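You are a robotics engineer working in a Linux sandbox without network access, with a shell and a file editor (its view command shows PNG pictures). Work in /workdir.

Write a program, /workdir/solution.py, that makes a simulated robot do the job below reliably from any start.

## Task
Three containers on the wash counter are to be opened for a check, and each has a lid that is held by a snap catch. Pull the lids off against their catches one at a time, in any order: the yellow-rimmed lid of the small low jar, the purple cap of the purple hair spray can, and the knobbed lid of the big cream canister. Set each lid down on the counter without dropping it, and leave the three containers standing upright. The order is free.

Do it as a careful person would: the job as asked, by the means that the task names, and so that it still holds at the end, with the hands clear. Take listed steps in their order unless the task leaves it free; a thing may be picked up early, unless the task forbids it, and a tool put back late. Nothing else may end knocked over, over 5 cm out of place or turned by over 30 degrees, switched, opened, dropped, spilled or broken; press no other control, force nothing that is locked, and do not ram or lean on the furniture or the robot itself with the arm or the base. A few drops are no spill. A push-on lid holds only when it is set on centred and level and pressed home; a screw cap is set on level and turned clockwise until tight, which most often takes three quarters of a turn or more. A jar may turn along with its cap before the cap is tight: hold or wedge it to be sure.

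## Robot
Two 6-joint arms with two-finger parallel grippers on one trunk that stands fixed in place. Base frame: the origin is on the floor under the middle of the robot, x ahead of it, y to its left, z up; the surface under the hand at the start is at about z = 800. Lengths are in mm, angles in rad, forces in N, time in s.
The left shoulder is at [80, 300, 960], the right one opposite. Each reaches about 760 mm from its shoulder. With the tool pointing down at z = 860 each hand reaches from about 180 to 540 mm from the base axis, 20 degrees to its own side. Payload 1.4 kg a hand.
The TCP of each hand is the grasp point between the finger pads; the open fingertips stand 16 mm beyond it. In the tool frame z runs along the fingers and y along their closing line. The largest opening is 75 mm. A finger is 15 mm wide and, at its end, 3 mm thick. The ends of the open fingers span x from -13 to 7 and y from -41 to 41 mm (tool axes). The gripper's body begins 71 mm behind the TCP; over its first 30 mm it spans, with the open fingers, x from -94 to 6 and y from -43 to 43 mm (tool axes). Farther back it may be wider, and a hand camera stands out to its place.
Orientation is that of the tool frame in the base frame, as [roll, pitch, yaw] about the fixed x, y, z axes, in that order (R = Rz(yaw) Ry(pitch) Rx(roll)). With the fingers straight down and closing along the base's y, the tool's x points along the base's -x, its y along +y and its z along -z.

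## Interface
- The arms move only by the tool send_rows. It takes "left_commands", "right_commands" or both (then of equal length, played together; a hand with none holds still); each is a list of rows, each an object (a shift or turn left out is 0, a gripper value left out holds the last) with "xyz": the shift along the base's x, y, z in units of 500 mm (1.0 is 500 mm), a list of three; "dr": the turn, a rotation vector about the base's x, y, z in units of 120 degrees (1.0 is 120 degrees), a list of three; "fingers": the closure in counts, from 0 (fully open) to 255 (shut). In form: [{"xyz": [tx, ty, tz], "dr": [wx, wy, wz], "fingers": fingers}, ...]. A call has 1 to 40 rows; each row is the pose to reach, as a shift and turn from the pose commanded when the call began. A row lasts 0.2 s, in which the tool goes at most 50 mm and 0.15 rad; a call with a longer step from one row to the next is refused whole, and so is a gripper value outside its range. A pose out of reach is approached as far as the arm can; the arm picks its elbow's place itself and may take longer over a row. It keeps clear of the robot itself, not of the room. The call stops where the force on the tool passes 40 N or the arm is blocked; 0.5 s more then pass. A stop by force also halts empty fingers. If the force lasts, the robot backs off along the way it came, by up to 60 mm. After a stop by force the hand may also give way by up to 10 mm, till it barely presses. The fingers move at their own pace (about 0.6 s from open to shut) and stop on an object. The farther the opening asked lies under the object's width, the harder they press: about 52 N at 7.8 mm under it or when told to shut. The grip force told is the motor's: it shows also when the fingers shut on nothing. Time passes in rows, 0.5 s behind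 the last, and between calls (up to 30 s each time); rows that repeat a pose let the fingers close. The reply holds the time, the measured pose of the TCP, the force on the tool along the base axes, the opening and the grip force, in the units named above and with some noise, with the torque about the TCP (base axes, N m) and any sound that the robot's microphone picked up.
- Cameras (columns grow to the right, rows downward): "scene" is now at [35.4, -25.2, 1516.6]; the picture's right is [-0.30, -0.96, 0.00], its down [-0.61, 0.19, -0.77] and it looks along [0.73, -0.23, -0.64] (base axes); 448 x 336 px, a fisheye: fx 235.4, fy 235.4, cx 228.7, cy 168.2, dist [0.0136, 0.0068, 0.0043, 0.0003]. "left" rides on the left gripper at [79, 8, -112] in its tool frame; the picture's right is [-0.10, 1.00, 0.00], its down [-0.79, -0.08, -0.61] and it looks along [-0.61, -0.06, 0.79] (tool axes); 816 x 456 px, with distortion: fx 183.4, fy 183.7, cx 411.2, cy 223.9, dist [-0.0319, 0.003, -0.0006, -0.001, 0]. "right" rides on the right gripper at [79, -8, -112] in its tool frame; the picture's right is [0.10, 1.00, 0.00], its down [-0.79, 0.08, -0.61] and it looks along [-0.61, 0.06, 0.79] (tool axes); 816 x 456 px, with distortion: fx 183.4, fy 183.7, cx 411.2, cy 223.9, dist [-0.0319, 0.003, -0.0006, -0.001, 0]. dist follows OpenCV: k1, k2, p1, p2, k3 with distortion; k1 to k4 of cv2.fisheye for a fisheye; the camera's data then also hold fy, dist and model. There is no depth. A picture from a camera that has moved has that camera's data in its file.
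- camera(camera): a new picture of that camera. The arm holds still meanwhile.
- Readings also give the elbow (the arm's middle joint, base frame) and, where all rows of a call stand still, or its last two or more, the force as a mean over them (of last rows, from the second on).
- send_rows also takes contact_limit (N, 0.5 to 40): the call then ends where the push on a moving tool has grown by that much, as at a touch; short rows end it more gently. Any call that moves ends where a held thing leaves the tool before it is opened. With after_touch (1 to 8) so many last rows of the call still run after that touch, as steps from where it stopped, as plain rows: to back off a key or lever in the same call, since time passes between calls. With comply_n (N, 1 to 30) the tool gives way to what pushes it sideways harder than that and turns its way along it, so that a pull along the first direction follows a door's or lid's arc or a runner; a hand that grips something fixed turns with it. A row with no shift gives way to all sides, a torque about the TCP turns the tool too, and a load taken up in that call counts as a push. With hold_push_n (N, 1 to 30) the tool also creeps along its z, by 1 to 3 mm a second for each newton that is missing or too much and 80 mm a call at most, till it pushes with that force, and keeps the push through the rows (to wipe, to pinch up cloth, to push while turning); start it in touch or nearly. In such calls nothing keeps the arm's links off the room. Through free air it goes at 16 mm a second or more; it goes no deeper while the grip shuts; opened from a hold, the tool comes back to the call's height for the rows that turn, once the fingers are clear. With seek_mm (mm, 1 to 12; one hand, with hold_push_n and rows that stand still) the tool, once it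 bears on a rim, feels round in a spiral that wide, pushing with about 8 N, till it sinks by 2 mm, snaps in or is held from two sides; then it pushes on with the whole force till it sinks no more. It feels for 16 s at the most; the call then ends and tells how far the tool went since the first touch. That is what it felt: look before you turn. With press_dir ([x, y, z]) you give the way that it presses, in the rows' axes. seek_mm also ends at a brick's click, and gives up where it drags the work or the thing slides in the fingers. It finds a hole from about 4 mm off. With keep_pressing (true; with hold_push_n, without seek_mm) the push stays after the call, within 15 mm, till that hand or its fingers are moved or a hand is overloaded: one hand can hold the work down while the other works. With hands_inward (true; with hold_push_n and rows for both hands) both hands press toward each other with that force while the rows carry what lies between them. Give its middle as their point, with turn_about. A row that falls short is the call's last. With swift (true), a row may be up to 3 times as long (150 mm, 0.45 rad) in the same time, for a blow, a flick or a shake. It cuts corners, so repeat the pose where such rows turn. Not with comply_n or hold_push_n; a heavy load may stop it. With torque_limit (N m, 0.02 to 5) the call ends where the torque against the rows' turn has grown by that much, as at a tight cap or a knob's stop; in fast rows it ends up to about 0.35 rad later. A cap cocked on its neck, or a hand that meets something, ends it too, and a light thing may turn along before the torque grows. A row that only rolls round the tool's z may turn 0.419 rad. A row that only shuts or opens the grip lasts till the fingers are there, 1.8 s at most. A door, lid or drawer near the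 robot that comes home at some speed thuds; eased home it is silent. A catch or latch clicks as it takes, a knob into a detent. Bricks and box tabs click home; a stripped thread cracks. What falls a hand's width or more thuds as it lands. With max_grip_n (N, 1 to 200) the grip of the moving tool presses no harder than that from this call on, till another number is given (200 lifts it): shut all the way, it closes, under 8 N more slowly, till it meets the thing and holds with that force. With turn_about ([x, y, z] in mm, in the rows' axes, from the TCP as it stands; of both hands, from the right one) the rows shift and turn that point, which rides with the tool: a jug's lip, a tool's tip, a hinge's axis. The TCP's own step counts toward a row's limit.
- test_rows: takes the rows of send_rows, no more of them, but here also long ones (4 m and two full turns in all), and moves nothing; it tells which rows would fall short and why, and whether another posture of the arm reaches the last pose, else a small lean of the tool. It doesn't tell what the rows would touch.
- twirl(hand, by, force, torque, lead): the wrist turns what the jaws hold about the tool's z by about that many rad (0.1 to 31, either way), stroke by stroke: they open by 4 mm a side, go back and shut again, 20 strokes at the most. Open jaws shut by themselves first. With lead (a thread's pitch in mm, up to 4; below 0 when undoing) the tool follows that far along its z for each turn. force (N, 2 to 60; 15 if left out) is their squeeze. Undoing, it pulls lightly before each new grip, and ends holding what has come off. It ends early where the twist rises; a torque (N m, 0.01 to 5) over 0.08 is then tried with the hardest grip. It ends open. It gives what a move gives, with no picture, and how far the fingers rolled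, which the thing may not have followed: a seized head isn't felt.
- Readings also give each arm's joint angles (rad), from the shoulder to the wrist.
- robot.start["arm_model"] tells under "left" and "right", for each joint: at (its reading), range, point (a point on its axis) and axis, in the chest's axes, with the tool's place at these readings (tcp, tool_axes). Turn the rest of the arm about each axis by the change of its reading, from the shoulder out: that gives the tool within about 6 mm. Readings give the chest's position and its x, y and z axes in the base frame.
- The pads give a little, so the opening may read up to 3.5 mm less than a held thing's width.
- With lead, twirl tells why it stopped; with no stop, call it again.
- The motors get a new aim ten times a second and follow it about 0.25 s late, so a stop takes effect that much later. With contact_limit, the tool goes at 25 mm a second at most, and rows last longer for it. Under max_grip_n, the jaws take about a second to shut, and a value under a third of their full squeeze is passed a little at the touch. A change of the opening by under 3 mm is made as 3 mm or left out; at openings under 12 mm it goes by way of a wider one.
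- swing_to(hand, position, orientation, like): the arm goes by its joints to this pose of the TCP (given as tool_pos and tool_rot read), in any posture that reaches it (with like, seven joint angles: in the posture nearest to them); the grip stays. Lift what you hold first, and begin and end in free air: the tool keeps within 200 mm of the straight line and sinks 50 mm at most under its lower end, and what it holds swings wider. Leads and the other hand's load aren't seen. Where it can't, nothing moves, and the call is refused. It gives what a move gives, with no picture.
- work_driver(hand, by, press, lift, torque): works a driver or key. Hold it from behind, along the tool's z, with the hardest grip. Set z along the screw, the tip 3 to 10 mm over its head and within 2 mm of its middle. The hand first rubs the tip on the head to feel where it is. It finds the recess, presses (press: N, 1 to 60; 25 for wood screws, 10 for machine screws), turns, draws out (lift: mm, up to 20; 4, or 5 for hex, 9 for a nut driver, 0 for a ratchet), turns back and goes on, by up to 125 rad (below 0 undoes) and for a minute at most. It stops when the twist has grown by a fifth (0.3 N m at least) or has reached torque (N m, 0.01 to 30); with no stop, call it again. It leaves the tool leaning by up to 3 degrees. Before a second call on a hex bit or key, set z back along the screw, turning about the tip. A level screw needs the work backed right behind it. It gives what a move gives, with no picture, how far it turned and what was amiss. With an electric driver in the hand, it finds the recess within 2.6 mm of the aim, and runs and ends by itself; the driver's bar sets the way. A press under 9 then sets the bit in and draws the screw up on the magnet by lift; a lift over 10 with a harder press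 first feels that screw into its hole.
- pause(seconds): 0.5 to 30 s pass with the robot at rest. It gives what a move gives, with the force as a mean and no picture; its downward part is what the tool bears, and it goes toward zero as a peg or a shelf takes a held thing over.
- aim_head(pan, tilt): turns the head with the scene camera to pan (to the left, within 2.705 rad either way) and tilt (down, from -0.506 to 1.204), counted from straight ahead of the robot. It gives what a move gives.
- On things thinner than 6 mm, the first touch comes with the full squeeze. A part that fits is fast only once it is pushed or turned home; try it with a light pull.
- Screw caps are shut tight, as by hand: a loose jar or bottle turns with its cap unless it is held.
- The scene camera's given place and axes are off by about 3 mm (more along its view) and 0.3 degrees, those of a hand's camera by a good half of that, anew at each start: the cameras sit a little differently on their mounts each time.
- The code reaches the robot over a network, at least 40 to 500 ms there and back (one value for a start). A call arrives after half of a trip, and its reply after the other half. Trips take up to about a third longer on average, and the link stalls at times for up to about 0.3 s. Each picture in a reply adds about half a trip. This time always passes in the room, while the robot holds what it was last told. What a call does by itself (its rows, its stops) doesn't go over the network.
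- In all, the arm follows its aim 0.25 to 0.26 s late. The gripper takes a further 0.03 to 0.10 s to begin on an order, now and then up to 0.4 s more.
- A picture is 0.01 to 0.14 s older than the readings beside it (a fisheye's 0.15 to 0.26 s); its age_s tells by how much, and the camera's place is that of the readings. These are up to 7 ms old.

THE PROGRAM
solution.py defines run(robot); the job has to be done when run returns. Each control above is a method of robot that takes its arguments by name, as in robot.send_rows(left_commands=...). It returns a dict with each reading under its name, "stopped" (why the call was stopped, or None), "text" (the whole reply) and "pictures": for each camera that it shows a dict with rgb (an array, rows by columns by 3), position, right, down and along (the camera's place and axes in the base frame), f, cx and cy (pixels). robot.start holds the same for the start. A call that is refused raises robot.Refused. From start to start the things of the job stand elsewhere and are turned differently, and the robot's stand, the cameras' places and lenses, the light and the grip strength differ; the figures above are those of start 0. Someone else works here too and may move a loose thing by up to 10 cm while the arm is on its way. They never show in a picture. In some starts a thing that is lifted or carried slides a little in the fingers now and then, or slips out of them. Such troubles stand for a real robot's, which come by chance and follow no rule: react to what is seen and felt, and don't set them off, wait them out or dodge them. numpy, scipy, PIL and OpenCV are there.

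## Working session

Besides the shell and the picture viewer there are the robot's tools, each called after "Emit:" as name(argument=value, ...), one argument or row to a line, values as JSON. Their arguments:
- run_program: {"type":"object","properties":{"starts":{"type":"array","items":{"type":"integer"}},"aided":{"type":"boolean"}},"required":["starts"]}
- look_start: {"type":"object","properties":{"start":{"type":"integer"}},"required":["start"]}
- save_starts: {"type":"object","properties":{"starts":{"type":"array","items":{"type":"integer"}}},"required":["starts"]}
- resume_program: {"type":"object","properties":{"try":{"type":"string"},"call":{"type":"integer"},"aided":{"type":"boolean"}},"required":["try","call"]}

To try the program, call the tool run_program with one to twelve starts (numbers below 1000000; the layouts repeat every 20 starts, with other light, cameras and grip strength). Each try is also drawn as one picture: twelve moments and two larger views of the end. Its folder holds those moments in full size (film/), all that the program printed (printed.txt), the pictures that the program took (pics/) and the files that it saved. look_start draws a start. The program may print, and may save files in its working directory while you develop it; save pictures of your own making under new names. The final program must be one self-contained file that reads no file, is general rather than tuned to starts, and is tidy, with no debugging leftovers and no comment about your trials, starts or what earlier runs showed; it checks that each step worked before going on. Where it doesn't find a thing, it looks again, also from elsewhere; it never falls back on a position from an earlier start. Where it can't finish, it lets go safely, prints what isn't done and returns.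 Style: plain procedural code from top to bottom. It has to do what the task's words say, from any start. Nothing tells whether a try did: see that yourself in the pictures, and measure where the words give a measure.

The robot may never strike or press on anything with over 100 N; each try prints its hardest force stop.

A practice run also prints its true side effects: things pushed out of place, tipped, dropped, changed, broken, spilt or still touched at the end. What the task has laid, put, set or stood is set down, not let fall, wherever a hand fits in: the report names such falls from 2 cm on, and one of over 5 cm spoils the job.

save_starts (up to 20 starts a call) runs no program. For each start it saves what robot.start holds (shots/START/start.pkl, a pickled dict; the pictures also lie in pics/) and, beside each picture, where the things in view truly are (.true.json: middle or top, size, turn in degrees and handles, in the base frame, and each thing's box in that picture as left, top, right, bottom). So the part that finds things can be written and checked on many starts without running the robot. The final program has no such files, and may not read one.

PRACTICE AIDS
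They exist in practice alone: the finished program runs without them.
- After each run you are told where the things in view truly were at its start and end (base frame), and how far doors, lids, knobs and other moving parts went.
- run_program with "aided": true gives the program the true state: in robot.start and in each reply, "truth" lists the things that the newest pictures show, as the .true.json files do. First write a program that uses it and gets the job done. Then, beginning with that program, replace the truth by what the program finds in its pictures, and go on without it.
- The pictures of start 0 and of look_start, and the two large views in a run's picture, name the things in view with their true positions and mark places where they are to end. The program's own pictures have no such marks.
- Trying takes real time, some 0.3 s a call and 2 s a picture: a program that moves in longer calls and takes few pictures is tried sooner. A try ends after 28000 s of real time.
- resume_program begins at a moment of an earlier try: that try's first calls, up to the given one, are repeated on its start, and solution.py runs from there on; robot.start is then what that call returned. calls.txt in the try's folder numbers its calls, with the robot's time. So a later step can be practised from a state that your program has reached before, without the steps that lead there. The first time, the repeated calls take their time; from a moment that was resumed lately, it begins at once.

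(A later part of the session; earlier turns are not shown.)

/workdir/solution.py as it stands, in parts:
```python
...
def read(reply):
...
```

Emit:
run_program(
  starts=[508330,913751,247092,760413,135574,682895,329216,874637,451958,596379],
)

```text
start 508330: the program ran to its end; ended at 253 s after 149 calls; force stops 0; side effects: none; picture: runs/049_start508330/film.png
truly, at the start (base frame, mm): body butter jar middle [450.0, -50.0, 825.0], turned -90.0 degrees; hair spray can middle [512.0, 97.0, 877.0], turned -45.0 degrees; canister middle [557.0, -192.0, 869.0], turned -91.0 degrees; lid middle [554.0, -190.0, 945.0], turned -91.0 degrees; lid middle [512.0, 97.0, 944.0], turned -45.0 degrees; lid middle [450.0, -50.0, 848.0], turned -90.0 degrees; top left vanity drawer middle [550.0, 410.0, 678.0], slid to 0.0 (shut 0.0, open 465.0); top right vanity drawer middle [550.0, -504.0, 678.0], slid to 0.0 (shut 0.0, open 465.0); towel middle [697.0, -65.0, 841.0], its own corners [[591.0, 117.0, 806.0], [584.0, -242.0, 814.0], [806.0, -245.0, 834.0], [806.0, 120.0, 832.0]], 45% lying open; second left vanity drawer middle [550.0, 410.0, 547.0], slid to 0.0 (shut 0.0, open 465.0); hairbrush middle [676.0, 563.0, 820.0], turned -42.0 degrees; cleaning cloth middle [785.0, -432.0, 815.0], its own corners [[728.0, -424.0, 822.0], [812.0, -446.0, 834.0], [846.0, -363.0, 804.0], [765.0, -357.0, 813.0]], 41% lying open; second right vanity drawer middle [550.0, -504.0, 547.0], slid to 0.0 (shut 0.0, open 465.0)
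truly, at the end (base frame, mm): body butter jar middle [460.0, -44.0, 825.0], turned -96.0 degrees; hair spray can middle [510.0, 92.0, 877.0], turned -45.0 degrees; canister middle [556.0, -191.0, 870.0], turned -91.0 degrees; lid middle [407.0, 325.0, 805.0], turned -64.0 degrees; lid middle [424.0, -169.0, 822.0], turned -80.0 degrees; lid middle [403.0, 43.0, 821.0], turned -97.0 degrees; top left vanity drawer middle [550.0, 410.0, 678.0], slid to 0.0 (shut 0.0, open 465.0); top right vanity drawer middle [550.0, -504.0, 678.0], slid to 0.0 (shut 0.0, open 465.0)
truly, parts that move: top left vanity drawer slides from 0 (shut) to 465 (open) mm: 0 at the start, 0 to 0 on the way, 0 at the end; top right vanity drawer slides from 0 (shut) to 465 (open) mm: 0 at the start, 0 to 0 on the way, 0 at the end; second left vanity drawer slides from 0 (shut) to 465 (open) mm: 0 at the start, 0 to 0 on the way, 0 at the end; second right vanity drawer slides from 0 (shut) to 465 (open) mm: 0 at the start, 0 to 0 on the way, 0 at the end; third left vanity drawer slides from 0 (shut) to 465 (open) mm: 0 at the start, 0 to 0 on the way, 0 at the end; pop-up plug slides from 0 (shut) to 11 (open) mm: -0 at the start, -0 to -0 on the way, -0 at the end
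The lid of the jar is off and lies on the counter.
The lid of the can is off and lies on the counter.
The lid of the canister is off and lies on the counter.

start 913751: the program ran to its end; ended at 214 s after 137 calls; force stops 0; side effects: none; picture: runs/049_start913751/film.png
truly, at the start (base frame, mm): body butter jar middle [450.0, -150.0, 825.0], turned -90.0 degrees; hair spray can middle [521.0, 10.0, 877.0], turned -13.0 degrees; canister middle [557.0, -292.0, 869.0], turned -91.0 degrees; lid middle [450.0, -150.0, 848.0], turned -90.0 degrees; lid middle [554.0, -290.0, 945.0], turned -91.0 degrees; top left vanity drawer middle [550.0, 310.0, 678.0], slid to 0.0 (shut 0.0, open 465.0); lid middle [521.0, 10.0, 944.0], turned -13.0 degrees; towel middle [697.0, -165.0, 841.0], its own corners [[591.0, 17.0, 806.0], [584.0, -342.0, 814.0], [806.0, -345.0, 834.0], [806.0, 20.0, 832.0]], 45% lying open; hairbrush middle [676.0, 463.0, 820.0], turned -42.0 degrees; second left vanity drawer middle [550.0, 310.0, 547.0], slid to 0.0 (shut 0.0, open 465.0); top right vanity drawer middle [550.0, -604.0, 678.0], slid to 0.0 (shut 0.0, open 465.0)
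truly, at the end (base frame, mm): body butter jar middle [459.0, -139.0, 825.0], turned -76.0 degrees; hair spray can middle [516.0, 9.0, 877.0], turned -12.0 degrees; canister middle [556.0, -291.0, 870.0], turned -91.0 degrees; lid middle [431.0, -352.0, 822.0], turned -98.0 degrees; lid middle [408.0, 49.0, 821.0], turned -76.0 degrees; lid middle [397.0, -54.0, 805.0], turned -105.0 degrees; top left vanity drawer middle [550.0, 310.0, 678.0], slid to 0.0 (shut 0.0, open 465.0); hairbrush middle [676.0, 463.0, 820.0], turned -42.0 degrees
truly, parts that move: top left vanity drawer slides from 0 (shut) to 465 (open) mm: 0 at the start, 0 to 0 on the way, 0 at the end; second left vanity drawer slides from 0 (shut) to 465 (open) mm: 0 at the start, 0 to 0 on the way, 0 at the end; top right vanity drawer slides from 0 (shut) to 465 (open) mm: 0 at the start, 0 to 0 on the way, 0 at the end; pop-up plug slides from 0 (shut) to 11 (open) mm: -0 at the start, -0 to -0 on the way, -0 at the end; second right vanity drawer slides from 0 (shut) to 465 (open) mm: 0 at the start, 0 to 0 on the way, 0 at the end
The lid of the jar is off and lies on the counter.
The lid of the can is off and lies on the counter.
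The lid of the canister is off and lies on the counter.

start 247092: the program ran to its end; ended at 217 s after 133 calls; force stops 0; side effects: none; picture: runs/049_start247092/film.png
truly, at the start (base frame, mm): body butter jar middle [350.0, -150.0, 825.0], turned -90.0 degrees; hair spray can middle [402.0, 29.0, 877.0], turned 126.0 degrees; canister middle [457.0, -292.0, 869.0], turned -91.0 degrees; lid middle [350.0, -150.0, 848.0], turned -90.0 degrees; lid middle [454.0, -290.0, 945.0], turned -91.0 degrees; top left vanity drawer middle [450.0, 310.0, 678.0], slid to 0.0 (shut 0.0, open 465.0); hairbrush middle [576.0, 463.0, 820.0], turned -42.0 degrees; lid middle [402.0, 29.0, 944.0], turned 126.0 degrees; towel middle [597.0, -165.0, 841.0], its own corners [[491.0, 17.0, 806.0], [484.0, -342.0, 814.0], [706.0, -345.0, 834.0], [706.0, 20.0, 832.0]], 45% lying open; second left vanity drawer middle [450.0, 310.0, 547.0], slid to 0.0 (shut 0.0, open 465.0); top right vanity drawer middle [450.0, -604.0, 678.0], slid to 0.0 (shut 0.0, open 465.0)
truly, at the end (base frame, mm): body butter jar middle [357.0, -137.0, 825.0], turned -87.0 degrees; hair spray can middle [402.0, 27.0, 877.0], turned 127.0 degrees; canister middle [459.0, -293.0, 869.0], turned -90.0 degrees; lid middle [331.0, -379.0, 822.0], turned -135.0 degrees; lid middle [321.0, -508.0, 821.0], turned -41.0 degrees; hairbrush middle [576.0, 463.0, 820.0], turned -42.0 degrees; top left vanity drawer middle [450.0, 310.0, 678.0], slid to 0.0 (shut 0.0, open 465.0); lid middle [291.0, -49.0, 805.0], turned -116.0 degrees; towel middle [597.0, -165.0, 841.0], its own corners [[489.0, 16.0, 806.0], [487.0, -343.0, 814.0], [706.0, -345.0, 834.0], [706.0, 20.0, 832.0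]], 45% lying open; top right vanity drawer middle [450.0, -604.0, 678.0], slid to 0.0 (shut 0.0, open 465.0)
truly, parts that move: top left vanity drawer slides from 0 (shut) to 465 (open) mm: 0 at the start, 0 to 0 on the way, 0 at the end; second left vanity drawer slides from 0 (shut) to 465 (open) mm: 0 at the start, 0 to 0 on the way, 0 at the end; top right vanity drawer slides from 0 (shut) to 465 (open) mm: 0 at the start, 0 to 0 on the way, 0 at the end; second right vanity drawer slides from 0 (shut) to 465 (open) mm: 0 at the start, 0 to 0 on the way, 0 at the end; pop-up plug slides from 0 (shut) to 11 (open) mm: -0 at the start, -0 to -0 on the way, -0 at the end
The lid of the jar is off and lies on the counter.
The lid of the can is off and lies on the counter.
The lid of the canister is off and lies on the counter.

start 760413: the program ran to its end; ended at 249 s after 138 calls; force stops 0; side effects: none; picture: runs/049_start760413/film.png
truly, at the start (base frame, mm): body butter jar middle [500.0, -50.0, 825.0], turned -90.0 degrees; hair spray can middle [526.0, 202.0, 877.0], turned -59.0 degrees; canister middle [607.0, -192.0, 869.0], turned -91.0 degrees; lid middle [526.0, 202.0, 944.0], turned -59.0 degrees; lid middle [604.0, -190.0, 945.0], turned -91.0 degrees; lid middle [500.0, -50.0, 848.0], turned -90.0 degrees; top left vanity drawer middle [600.0, 410.0, 678.0], slid to 0.0 (shut 0.0, open 465.0); top right vanity drawer middle [600.0, -504.0, 678.0], slid to 0.0 (shut 0.0, open 465.0); second left vanity drawer middle [600.0, 410.0, 547.0], slid to 0.0 (shut 0.0, open 465.0); towel middle [747.0, -65.0, 841.0], its own corners [[641.0, 117.0, 806.0], [634.0, -242.0, 814.0], [856.0, -245.0, 834.0], [856.0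, 120.0, 832.0]], 45% lying open; hairbrush middle [726.0, 563.0, 820.0], turned -42.0 degrees; second right vanity drawer middle [600.0, -504.0, 547.0], slid to 0.0 (shut 0.0, open 465.0)
truly, at the end (base frame, mm): body butter jar middle [496.0, -39.0, 825.0], turned -90.0 degrees; hair spray can middle [522.0, 201.0, 877.0], turned -59.0 degrees; canister middle [608.0, -192.0, 870.0], turned -91.0 degrees; lid middle [431.0, 343.0, 821.0], turned 28.0 degrees; lid middle [468.0, -166.0, 822.0], turned -82.0 degrees
truly, parts that move: top left vanity drawer slides from 0 (shut) to 465 (open) mm: 0 at the start, 0 to 0 on the way, 0 at the end; top right vanity drawer slides from 0 (shut) to 465 (open) mm: 0 at the start, 0 to 0 on the way, 0 at the end; second left vanity drawer slides from 0 (shut) to 465 (open) mm: 0 at the start, 0 to 0 on the way, 0 at the end; second right vanity drawer slides from 0 (shut) to 465 (open) mm: 0 at the start, 0 to 0 on the way, 0 at the end; pop-up plug slides from 0 (shut) to 11 (open) mm: -0 at the start, -0 to -0 on the way, -0 at the end
The lid of the jar is off and lies on the counter.
The lid of the can is off and lies on the counter.
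The lid of the canister is off and lies on the counter.

start 135574: the program ran to its end; ended at 219 s after 131 calls; force stops 0; side effects: none; picture: runs/049_start135574/film.png
truly, at the start (base frame, mm): body butter jar middle [350.0, -100.0, 825.0], turned -90.0 degrees; hair spray can middle [423.0, 26.0, 877.0], turned 166.0 degrees; canister middle [457.0, -242.0, 869.0], turned -91.0 degrees; lid middle [350.0, -100.0, 848.0], turned -90.0 degrees; lid middle [454.0, -240.0, 945.0], turned -91.0 degrees; top left vanity drawer middle [450.0, 360.0, 678.0], slid to 0.0 (shut 0.0, open 465.0); hairbrush middle [576.0, 513.0, 820.0], turned -42.0 degrees; lid middle [423.0, 26.0, 944.0], turned 166.0 degrees; towel middle [597.0, -115.0, 841.0], its own corners [[491.0, 67.0, 806.0], [484.0, -292.0, 814.0], [706.0, -295.0, 834.0], [706.0, 70.0, 832.0]], 45% lying open; second left vanity drawer middle [450.0, 360.0, 547.0], slid to 0.0 (shut 0.0, open 465.0); top right vanity drawer middle [450.0, -554.0, 678.0], slid to 0.0 (shut 0.0, open 465.0)
truly, at the end (base frame, mm): body butter jar middle [356.0, -114.0, 825.0], turned -84.0 degrees; hair spray can middle [424.0, 24.0, 877.0], turned 166.0 degrees; canister middle [458.0, -242.0, 869.0], turned -91.0 degrees; lid middle [365.0, -370.0, 822.0], turned -86.0 degrees; lid middle [297.0, -203.0, 805.0], turned -73.0 degrees; top left vanity drawer middle [450.0, 360.0, 678.0], slid to 0.0 (shut 0.0, open 465.0); hairbrush middle [576.0, 513.0, 820.0], turned -42.0 degrees; top right vanity drawer middle [450.0, -554.0, 678.0], slid to 0.0 (shut 0.0, open 465.0); lid middle [321.0, 17.0, 821.0], turned 117.0 degrees; towel middle [597.0, -115.0, 841.0], its own corners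 [[491.0, 67.0, 806.0], [485.0, -292.0, 814.0], [706.0, -295.0, 834.0], [706.0, 70.0, 832.0]], 45% lying open; cleaning cloth middle [685.0, -482.0, 815.0], its own corners [[628.0, -474.0, 822.0], [712.0, -496.0, 834.0], [746.0, -413.0, 804.0], [665.0, -407.0, 813.0]], 41% lying open
truly, parts that move: top left vanity drawer slides from 0 (shut) to 465 (open) mm: 0 at the start, 0 to 0 on the way, 0 at the end; second left vanity drawer slides from 0 (shut) to 465 (open) mm: 0 at the start, 0 to 0 on the way, 0 at the end; top right vanity drawer slides from 0 (shut) to 465 (open) mm: 0 at the start, 0 to 0 on the way, 0 at the end; pop-up plug slides from 0 (shut) to 11 (open) mm: -0 at the start, -0 to -0 on the way, -0 at the end; second right vanity drawer slides from 0 (shut) to 465 (open) mm: 0 at the start, 0 to 0 on the way, 0 at the end
The lid of the jar is off and lies on the counter.
The lid of the can is off and lies on the counter.
The lid of the canister is off and lies on the counter.

start 682895: the program ran to its end; ended at 256 s after 158 calls; force stops 0; side effects: none; picture: runs/049_start682895/film.png
truly, at the start (base frame, mm): body butter jar middle [500.0, -50.0, 825.0], turned -90.0 degrees; hair spray can middle [524.0, 108.0, 877.0], turned -51.0 degrees; canister middle [607.0, -192.0, 869.0], turned -91.0 degrees; lid middle [524.0, 108.0, 944.0], turned -51.0 degrees; lid middle [604.0, -190.0, 945.0], turned -91.0 degrees; lid middle [500.0, -50.0, 848.0], turned -90.0 degrees; top left vanity drawer middle [600.0, 410.0, 678.0], slid to 0.0 (shut 0.0, open 465.0); top right vanity drawer middle [600.0, -504.0, 678.0], slid to 0.0 (shut 0.0, open 465.0); second left vanity drawer middle [600.0, 410.0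, 547.0], slid to 0.0 (shut 0.0, open 465.0); towel middle [747.0, -65.0, 841.0], its own corners [[641.0, 117.0, 806.0], [634.0, -242.0, 814.0], [856.0, -245.0, 834.0], [856.0, 120.0, 832.0]], 45% lying open; hairbrush middle [726.0, 563.0, 820.0], turned -42.0 degrees; second right vanity drawer middle [600.0, -504.0, 547.0], slid to 0.0 (shut 0.0, open 465.0)
truly, at the end (base frame, mm): body butter jar middle [505.0, -39.0, 825.0], turned -94.0 degrees; hair spray can middle [524.0, 106.0, 877.0], turned -52.0 degrees; canister middle [607.0, -192.0, 869.0], turned -91.0 degrees; lid middle [471.0, -212.0, 822.0], turned -88.0 degrees; lid middle [562.0, 370.0, 805.0], turned -76.0 degrees; lid middle [433.0, 26.0, 821.0], turned -99.0 degrees
truly, parts that move: top left vanity drawer slides from 0 (shut) to 465 (open) mm: 0 at the start, 0 to 0 on the way, 0 at the end; top right vanity drawer slides from 0 (shut) to 465 (open) mm: 0 at the start, 0 to 0 on the way, 0 at the end; second left vanity drawer slides from 0 (shut) to 465 (open) mm: 0 at the start, 0 to 0 on the way, 0 at the end; second right vanity drawer slides from 0 (shut) to 465 (open) mm: 0 at the start, 0 to 0 on the way, 0 at the end; third left vanity drawer slides from 0 (shut) to 465 (open) mm: 0 at the start, 0 to 0 on the way, 0 at the end; pop-up plug slides from 0 (shut) to 11 (open) mm: -0 at the start, -0 to -0 on the way, -0 at the end
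The lid of the jar is off and lies on the counter.
The lid of the can is off and lies on the counter.
The lid of the canister is off and lies on the counter.

start 329216: the program ran to its end; ended at 274 s after 153 calls; force stops 0; side effects: none; picture: runs/049_start329216/film.png
truly, at the start (base frame, mm): body butter jar middle [450.0, -50.0, 825.0], turned -90.0 degrees; hair spray can middle [478.0, 264.0, 877.0], turned -31.0 degrees; canister middle [557.0, -192.0, 869.0], turned -91.0 degrees; lid middle [478.0, 264.0, 944.0], turned -31.0 degrees; lid middle [554.0, -190.0, 945.0], turned -91.0 degrees; lid middle [450.0, -50.0, 848.0], turned -90.0 degrees; top right vanity drawer middle [550.0, -504.0, 678.0], slid to 0.0 (shut 0.0, open 465.0); top left vanity drawer middle [550.0, 410.0, 678.0], slid to 0.0 (shut 0.0, open 465.0); towel middle [697.0, -65.0, 841.0], its own corners [[591.0, 117.0, 806.0], [584.0, -242.0, 814.0], [806.0, -245.0, 834.0], [806.0, 120.0, 832.0]], 45% lying open; cleaning cloth middle [785.0, -432.0, 815.0], its own corners [[728.0, -424.0, 822.0], [812.0, -446.0, 834.0], [846.0, -363.0, 804.0], [765.0, -357.0, 813.0]], 41% lying open; second right vanity drawer middle [550.0, -504.0, 547.0], slid to 0.0 (shut 0.0, open 465.0); second left vanity drawer middle [550.0, 410.0, 547.0], slid to 0.0 (shut 0.0, open 465.0)
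truly, at the end (base frame, mm): body butter jar middle [463.0, -51.0, 825.0], turned -95.0 degrees; hair spray can middle [478.0, 262.0, 877.0], turned -31.0 degrees; canister middle [559.0, -192.0, 869.0], turned -91.0 degrees; lid middle [402.0, 293.0, 821.0], turned 22.0 degrees; lid middle [422.0, -168.0, 822.0], turned -81.0 degrees; lid middle [394.0, 51.0, 805.0], turned -117.0 degrees; top left vanity drawer middle [550.0, 410.0, 678.0], slid to 0.0 (shut 0.0, open 465.0); top right vanity drawer middle [550.0, -504.0, 678.0], slid to 0.0 (shut 0.0, open 465.0)
truly, parts that move: top right vanity drawer slides from 0 (shut) to 465 (open) mm: 0 at the start, 0 to 0 on the way, 0 at the end; top left vanity drawer slides from 0 (shut) to 465 (open) mm: 0 at the start, 0 to 0 on the way, 0 at the end; second right vanity drawer slides from 0 (shut) to 465 (open) mm: 0 at the start, 0 to 0 on the way, 0 at the end; second left vanity drawer slides from 0 (shut) to 465 (open) mm: 0 at the start, 0 to 0 on the way, 0 at the end; pop-up plug slides from 0 (shut) to 11 (open) mm: -0 at the start, -0 to -0 on the way, -0 at the end
The lid of the jar is off and lies on the counter.
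The lid of the can is off and lies on the counter.
The lid of the canister is off and lies on the counter.

start 874637: the program ran to its end; ended at 245 s after 159 calls; force stops 0; side effects: none; picture: runs/049_start874637/film.png
truly, at the start (base frame, mm): body butter jar middle [500.0, 0.0, 825.0], turned -90.0 degrees; hair spray can middle [551.0, 224.0, 877.0], turned 102.0 degrees; canister middle [607.0, -142.0, 869.0], turned -91.0 degrees; lid middle [551.0, 224.0, 944.0], turned 102.0 degrees; lid middle [604.0, -140.0, 945.0], turned -91.0 degrees; lid middle [500.0, 0.0, 848.0], turned -90.0 degrees; top right vanity drawer middle [600.0, -454.0, 678.0], slid to 0.0 (shut 0.0, open 465.0); top left vanity drawer middle [600.0, 460.0, 678.0], slid to 0.0 (shut 0.0, open 465.0); second right vanity drawer middle [600.0, -454.0, 547.0], slid to 0.0 (shut 0.0, open 465.0); second left vanity drawer middle [600.0, 460.0, 547.0], slid to 0.0 (shut 0.0, open 465.0)
truly, at the end (base frame, mm): body butter jar middle [513.0, 6.0, 825.0], turned -101.0 degrees; hair spray can middle [554.0, 223.0, 877.0], turned 101.0 degrees; canister middle [608.0, -142.0, 870.0], turned -91.0 degrees; lid middle [477.0, -176.0, 822.0], turned -92.0 degrees; lid middle [437.0, 33.0, 821.0], turned 17.0 degrees; lid middle [572.0, 107.0, 805.0], turned -69.0 degrees; top left vanity drawer middle [600.0, 460.0, 678.0], slid to 0.0 (shut 0.0, open 465.0)
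truly, parts that move: top right vanity drawer slides from 0 (shut) to 465 (open) mm: 0 at the start, 0 to 0 on the way, 0 at the end; top left vanity drawer slides from 0 (shut) to 465 (open) mm: 0 at the start, 0 to 0 on the way, 0 at the end; second right vanity drawer slides from 0 (shut) to 465 (open) mm: 0 at the start, 0 to 0 on the way, 0 at the end; second left vanity drawer slides from 0 (shut) to 465 (open) mm: 0 at the start, 0 to 0 on the way, 0 at the end; pop-up plug slides from 0 (shut) to 11 (open) mm: -0 at the start, -0 to -0 on the way, -0 at the end
The lid of the jar is off and lies on the counter.
The lid of the can is off and lies on the counter.
The lid of the canister is off and lies on the counter.

start 451958: the program ran to its end; ended at 260 s after 135 calls; force stops 0; side effects: none; picture: runs/049_start451958/film.png
truly, at the start (base frame, mm): body butter jar middle [400.0, -150.0, 825.0], turned -90.0 degrees; hair spray can middle [445.0, -22.0, 877.0], turned 20.0 degrees; canister middle [507.0, -292.0, 869.0], turned -91.0 degrees; lid middle [400.0, -150.0, 848.0], turned -90.0 degrees; lid middle [504.0, -290.0, 945.0], turned -91.0 degrees; top left vanity drawer middle [500.0, 310.0, 678.0], slid to 0.0 (shut 0.0, open 465.0); hairbrush middle [626.0, 463.0, 820.0], turned -42.0 degrees; lid middle [445.0, -22.0, 944.0], turned 20.0 degrees; second left vanity drawer middle [500.0, 310.0, 547.0], slid to 0.0 (shut 0.0, open 465.0); towel middle [647.0, -165.0, 841.0], its own corners [[541.0, 17.0, 806.0], [534.0, -342.0, 814.0], [756.0, -345.0, 834.0], [756.0, 20.0, 832.0]], 45% lying open; top right vanity drawer middle [500.0, -604.0, 678.0], slid to 0.0 (shut 0.0, open 465.0)
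truly, at the end (base frame, mm): body butter jar middle [405.0, -155.0, 825.0], turned -98.0 degrees; hair spray can middle [447.0, -23.0, 877.0], turned 21.0 degrees; canister middle [507.0, -292.0, 869.0], turned -91.0 degrees; lid middle [381.0, -390.0, 822.0], turned -105.0 degrees; lid middle [341.0, -261.0, 805.0], turned -123.0 degrees; top left vanity drawer middle [500.0, 310.0, 678.0], slid to 0.0 (shut 0.0, open 465.0); lid middle [353.0, -41.0, 821.0], turned -28.0 degrees; hairbrush middle [626.0, 463.0, 820.0], turned -42.0 degrees; top right vanity drawer middle [500.0, -604.0, 678.0], slid to 0.0 (shut 0.0, open 465.0)
truly, parts that move: top left vanity drawer slides from 0 (shut) to 465 (open) mm: 0 at the start, 0 to 0 on the way, 0 at the end; second left vanity drawer slides from 0 (shut) to 465 (open) mm: 0 at the start, 0 to 0 on the way, 0 at the end; top right vanity drawer slides from 0 (shut) to 465 (open) mm: 0 at the start, 0 to 0 on the way, 0 at the end; pop-up plug slides from 0 (shut) to 11 (open) mm: -0 at the start, -0 to -0 on the way, -0 at the end; second right vanity drawer slides from 0 (shut) to 465 (open) mm: 0 at the start, 0 to 0 on the way, 0 at the end
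The lid of the jar is off and lies on the counter.
The lid of the can is off and lies on the counter.
The lid of the canister is off and lies on the counter.

start 596379: the program ran to its end; ended at 217 s after 134 calls; force stops 0; side effects: none; picture: runs/049_start596379/film.png
truly, at the start (base frame, mm): body butter jar middle [400.0, 0.0, 825.0], turned -90.0 degrees; hair spray can middle [432.0, 123.0, 877.0], turned -59.0 degrees; canister middle [507.0, -142.0, 869.0], turned -91.0 degrees; lid middle [432.0, 123.0, 944.0], turned -59.0 degrees; lid middle [504.0, -140.0, 945.0], turned -91.0 degrees; top right vanity drawer middle [500.0, -454.0, 678.0], slid to 0.0 (shut 0.0, open 465.0); top left vanity drawer middle [500.0, 460.0, 678.0], slid to 0.0 (shut 0.0, open 465.0); lid middle [400.0, 0.0, 848.0], turned -90.0 degrees; cleaning cloth middle [735.0, -382.0, 815.0], its own corners [[678.0, -374.0, 822.0], [762.0, -396.0, 834.0], [796.0, -313.0, 804.0], [715.0, -307.0, 813.0]], 41% lying open; towel middle [647.0, -15.0, 841.0], its own corners [[541.0, 167.0, 806.0], [534.0, -192.0, 814.0], [756.0, -195.0, 834.0], [756.0, 170.0, 832.0]], 45% lying open; second right vanity drawer middle [500.0, -454.0, 547.0], slid to 0.0 (shut 0.0, open 465.0); second left vanity drawer middle [500.0, 460.0, 547.0], slid to 0.0 (shut 0.0, open 465.0); hairbrush middle [626.0, 613.0, 820.0], turned -42.0 degrees
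truly, at the end (base frame, mm): body butter jar middle [405.0, -6.0, 825.0], turned -94.0 degrees; hair spray can middle [432.0, 122.0, 877.0], turned -58.0 degrees; canister middle [508.0, -141.0, 870.0], turned -91.0 degrees; lid middle [387.0, -249.0, 822.0], turned -102.0 degrees; lid middle [352.0, -123.0, 805.0], turned -100.0 degrees; lid middle [346.0, 116.0, 821.0], turned -92.0 degrees; top right vanity drawer middle [500.0, -454.0, 678.0], slid to 0.0 (shut 0.0, open 465.0); top left vanity drawer middle [500.0, 460.0, 678.0], slid to 0.0 (shut 0.0, open 465.0)
truly, parts that move: top right vanity drawer slides from 0 (shut) to 465 (open) mm: 0 at the start, 0 to 0 on the way, 0 at the end; top left vanity drawer slides from 0 (shut) to 465 (open) mm: 0 at the start, 0 to 0 on the way, 0 at the end; second right vanity drawer slides from 0 (shut) to 465 (open) mm: 0 at the start, 0 to 0 on the way, 0 at the end; second left vanity drawer slides from 0 (shut) to 465 (open) mm: 0 at the start, 0 to 0 on the way, 0 at the end; pop-up plug slides from 0 (shut) to 11 (open) mm: -0 at the start, -0 to -0 on the way, -0 at the end
The lid of the jar is off and lies on the counter.
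The lid of the can is off and lies on the counter.
The lid of the canister is off and lies on the counter.
```

```bash
cd /workdir && python - <<'E'
import glob,cv2,numpy as np
T=[]
for r in sorted(glob.glob('/workdir/runs/049_*')):
    f=sorted(glob.glob(r+'/pics/*_scene.png'))[-1];im=cv2.imread(f)[105:275,70:400]
    im=cv2.resize(im,None,fx=1.2,fy=1.2,interpolation=cv2.INTER_CUBIC);cv2.putText(im,r.split('start')[-1],(4,14),0,.5,(0,255,0),1);T.append(im)
while len(T)%3: T.append(T[0]*0)
cv2.imwrite('/workdir/a.png',np.vstack([np.hstack(T[i:i+3]) for i in range(0,len(T),3)]))
E
cmp solution.py final.py && cmp solution.py runs/049_start596379/solution.py && echo "solution.py is the validated file"; grep -c -E 'trace|DBG|/workdir|pickle' solution.py
```

```text
solution.py is the validated file
0
```

View /workdir/a.png

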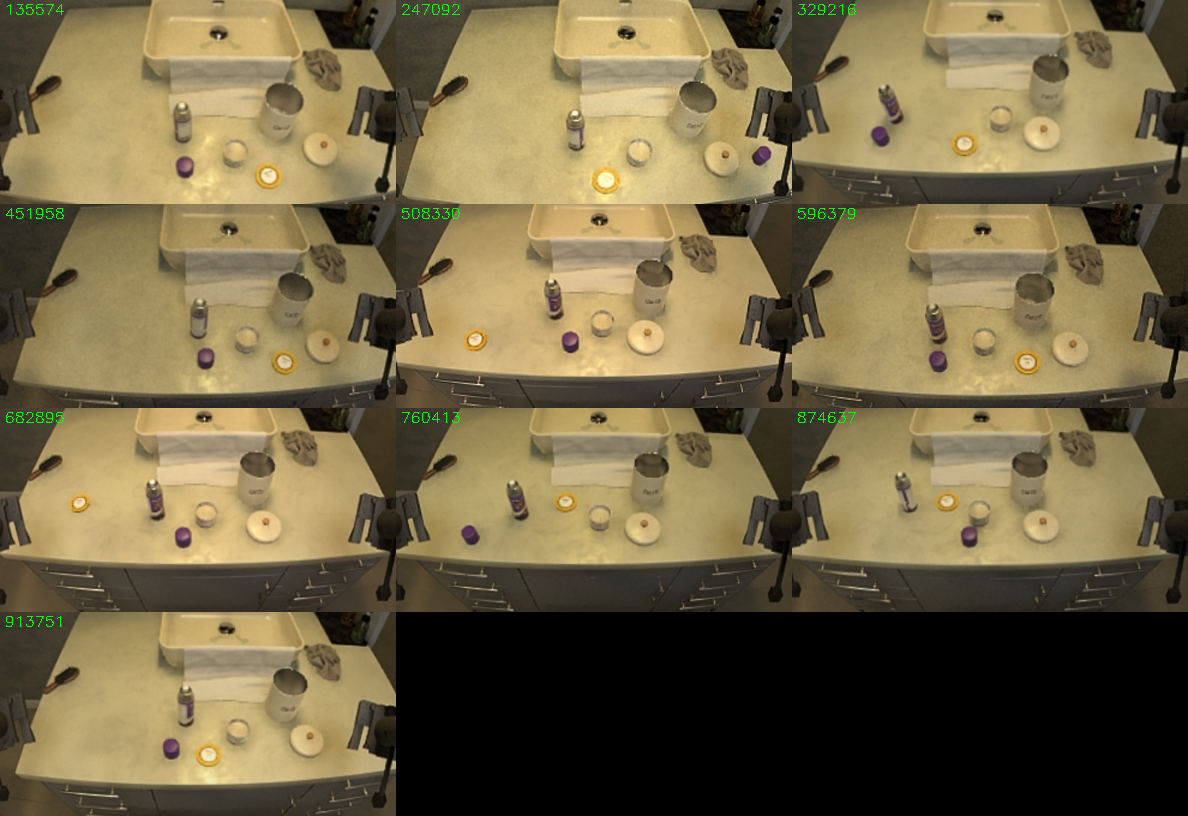

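```bash
cd /workdir && cmp solution.py bak/final_v3.py && echo same && python -c "import ast;ast.parse(open('solution.py').read());print('parses')" && wc -l solution.py && grep -nE "open\(|pickle|truth|DBG|imwrite|np\.load" solution.py || true
```

```text
same
parses
1116 solution.py
414:def stands_open(picture, name):
840:                stands_open(picture, opened)
1083:    if name in laid and not any(stands_open(picture_from(robot, pan), name) for pan in HEAD_PANS):
```

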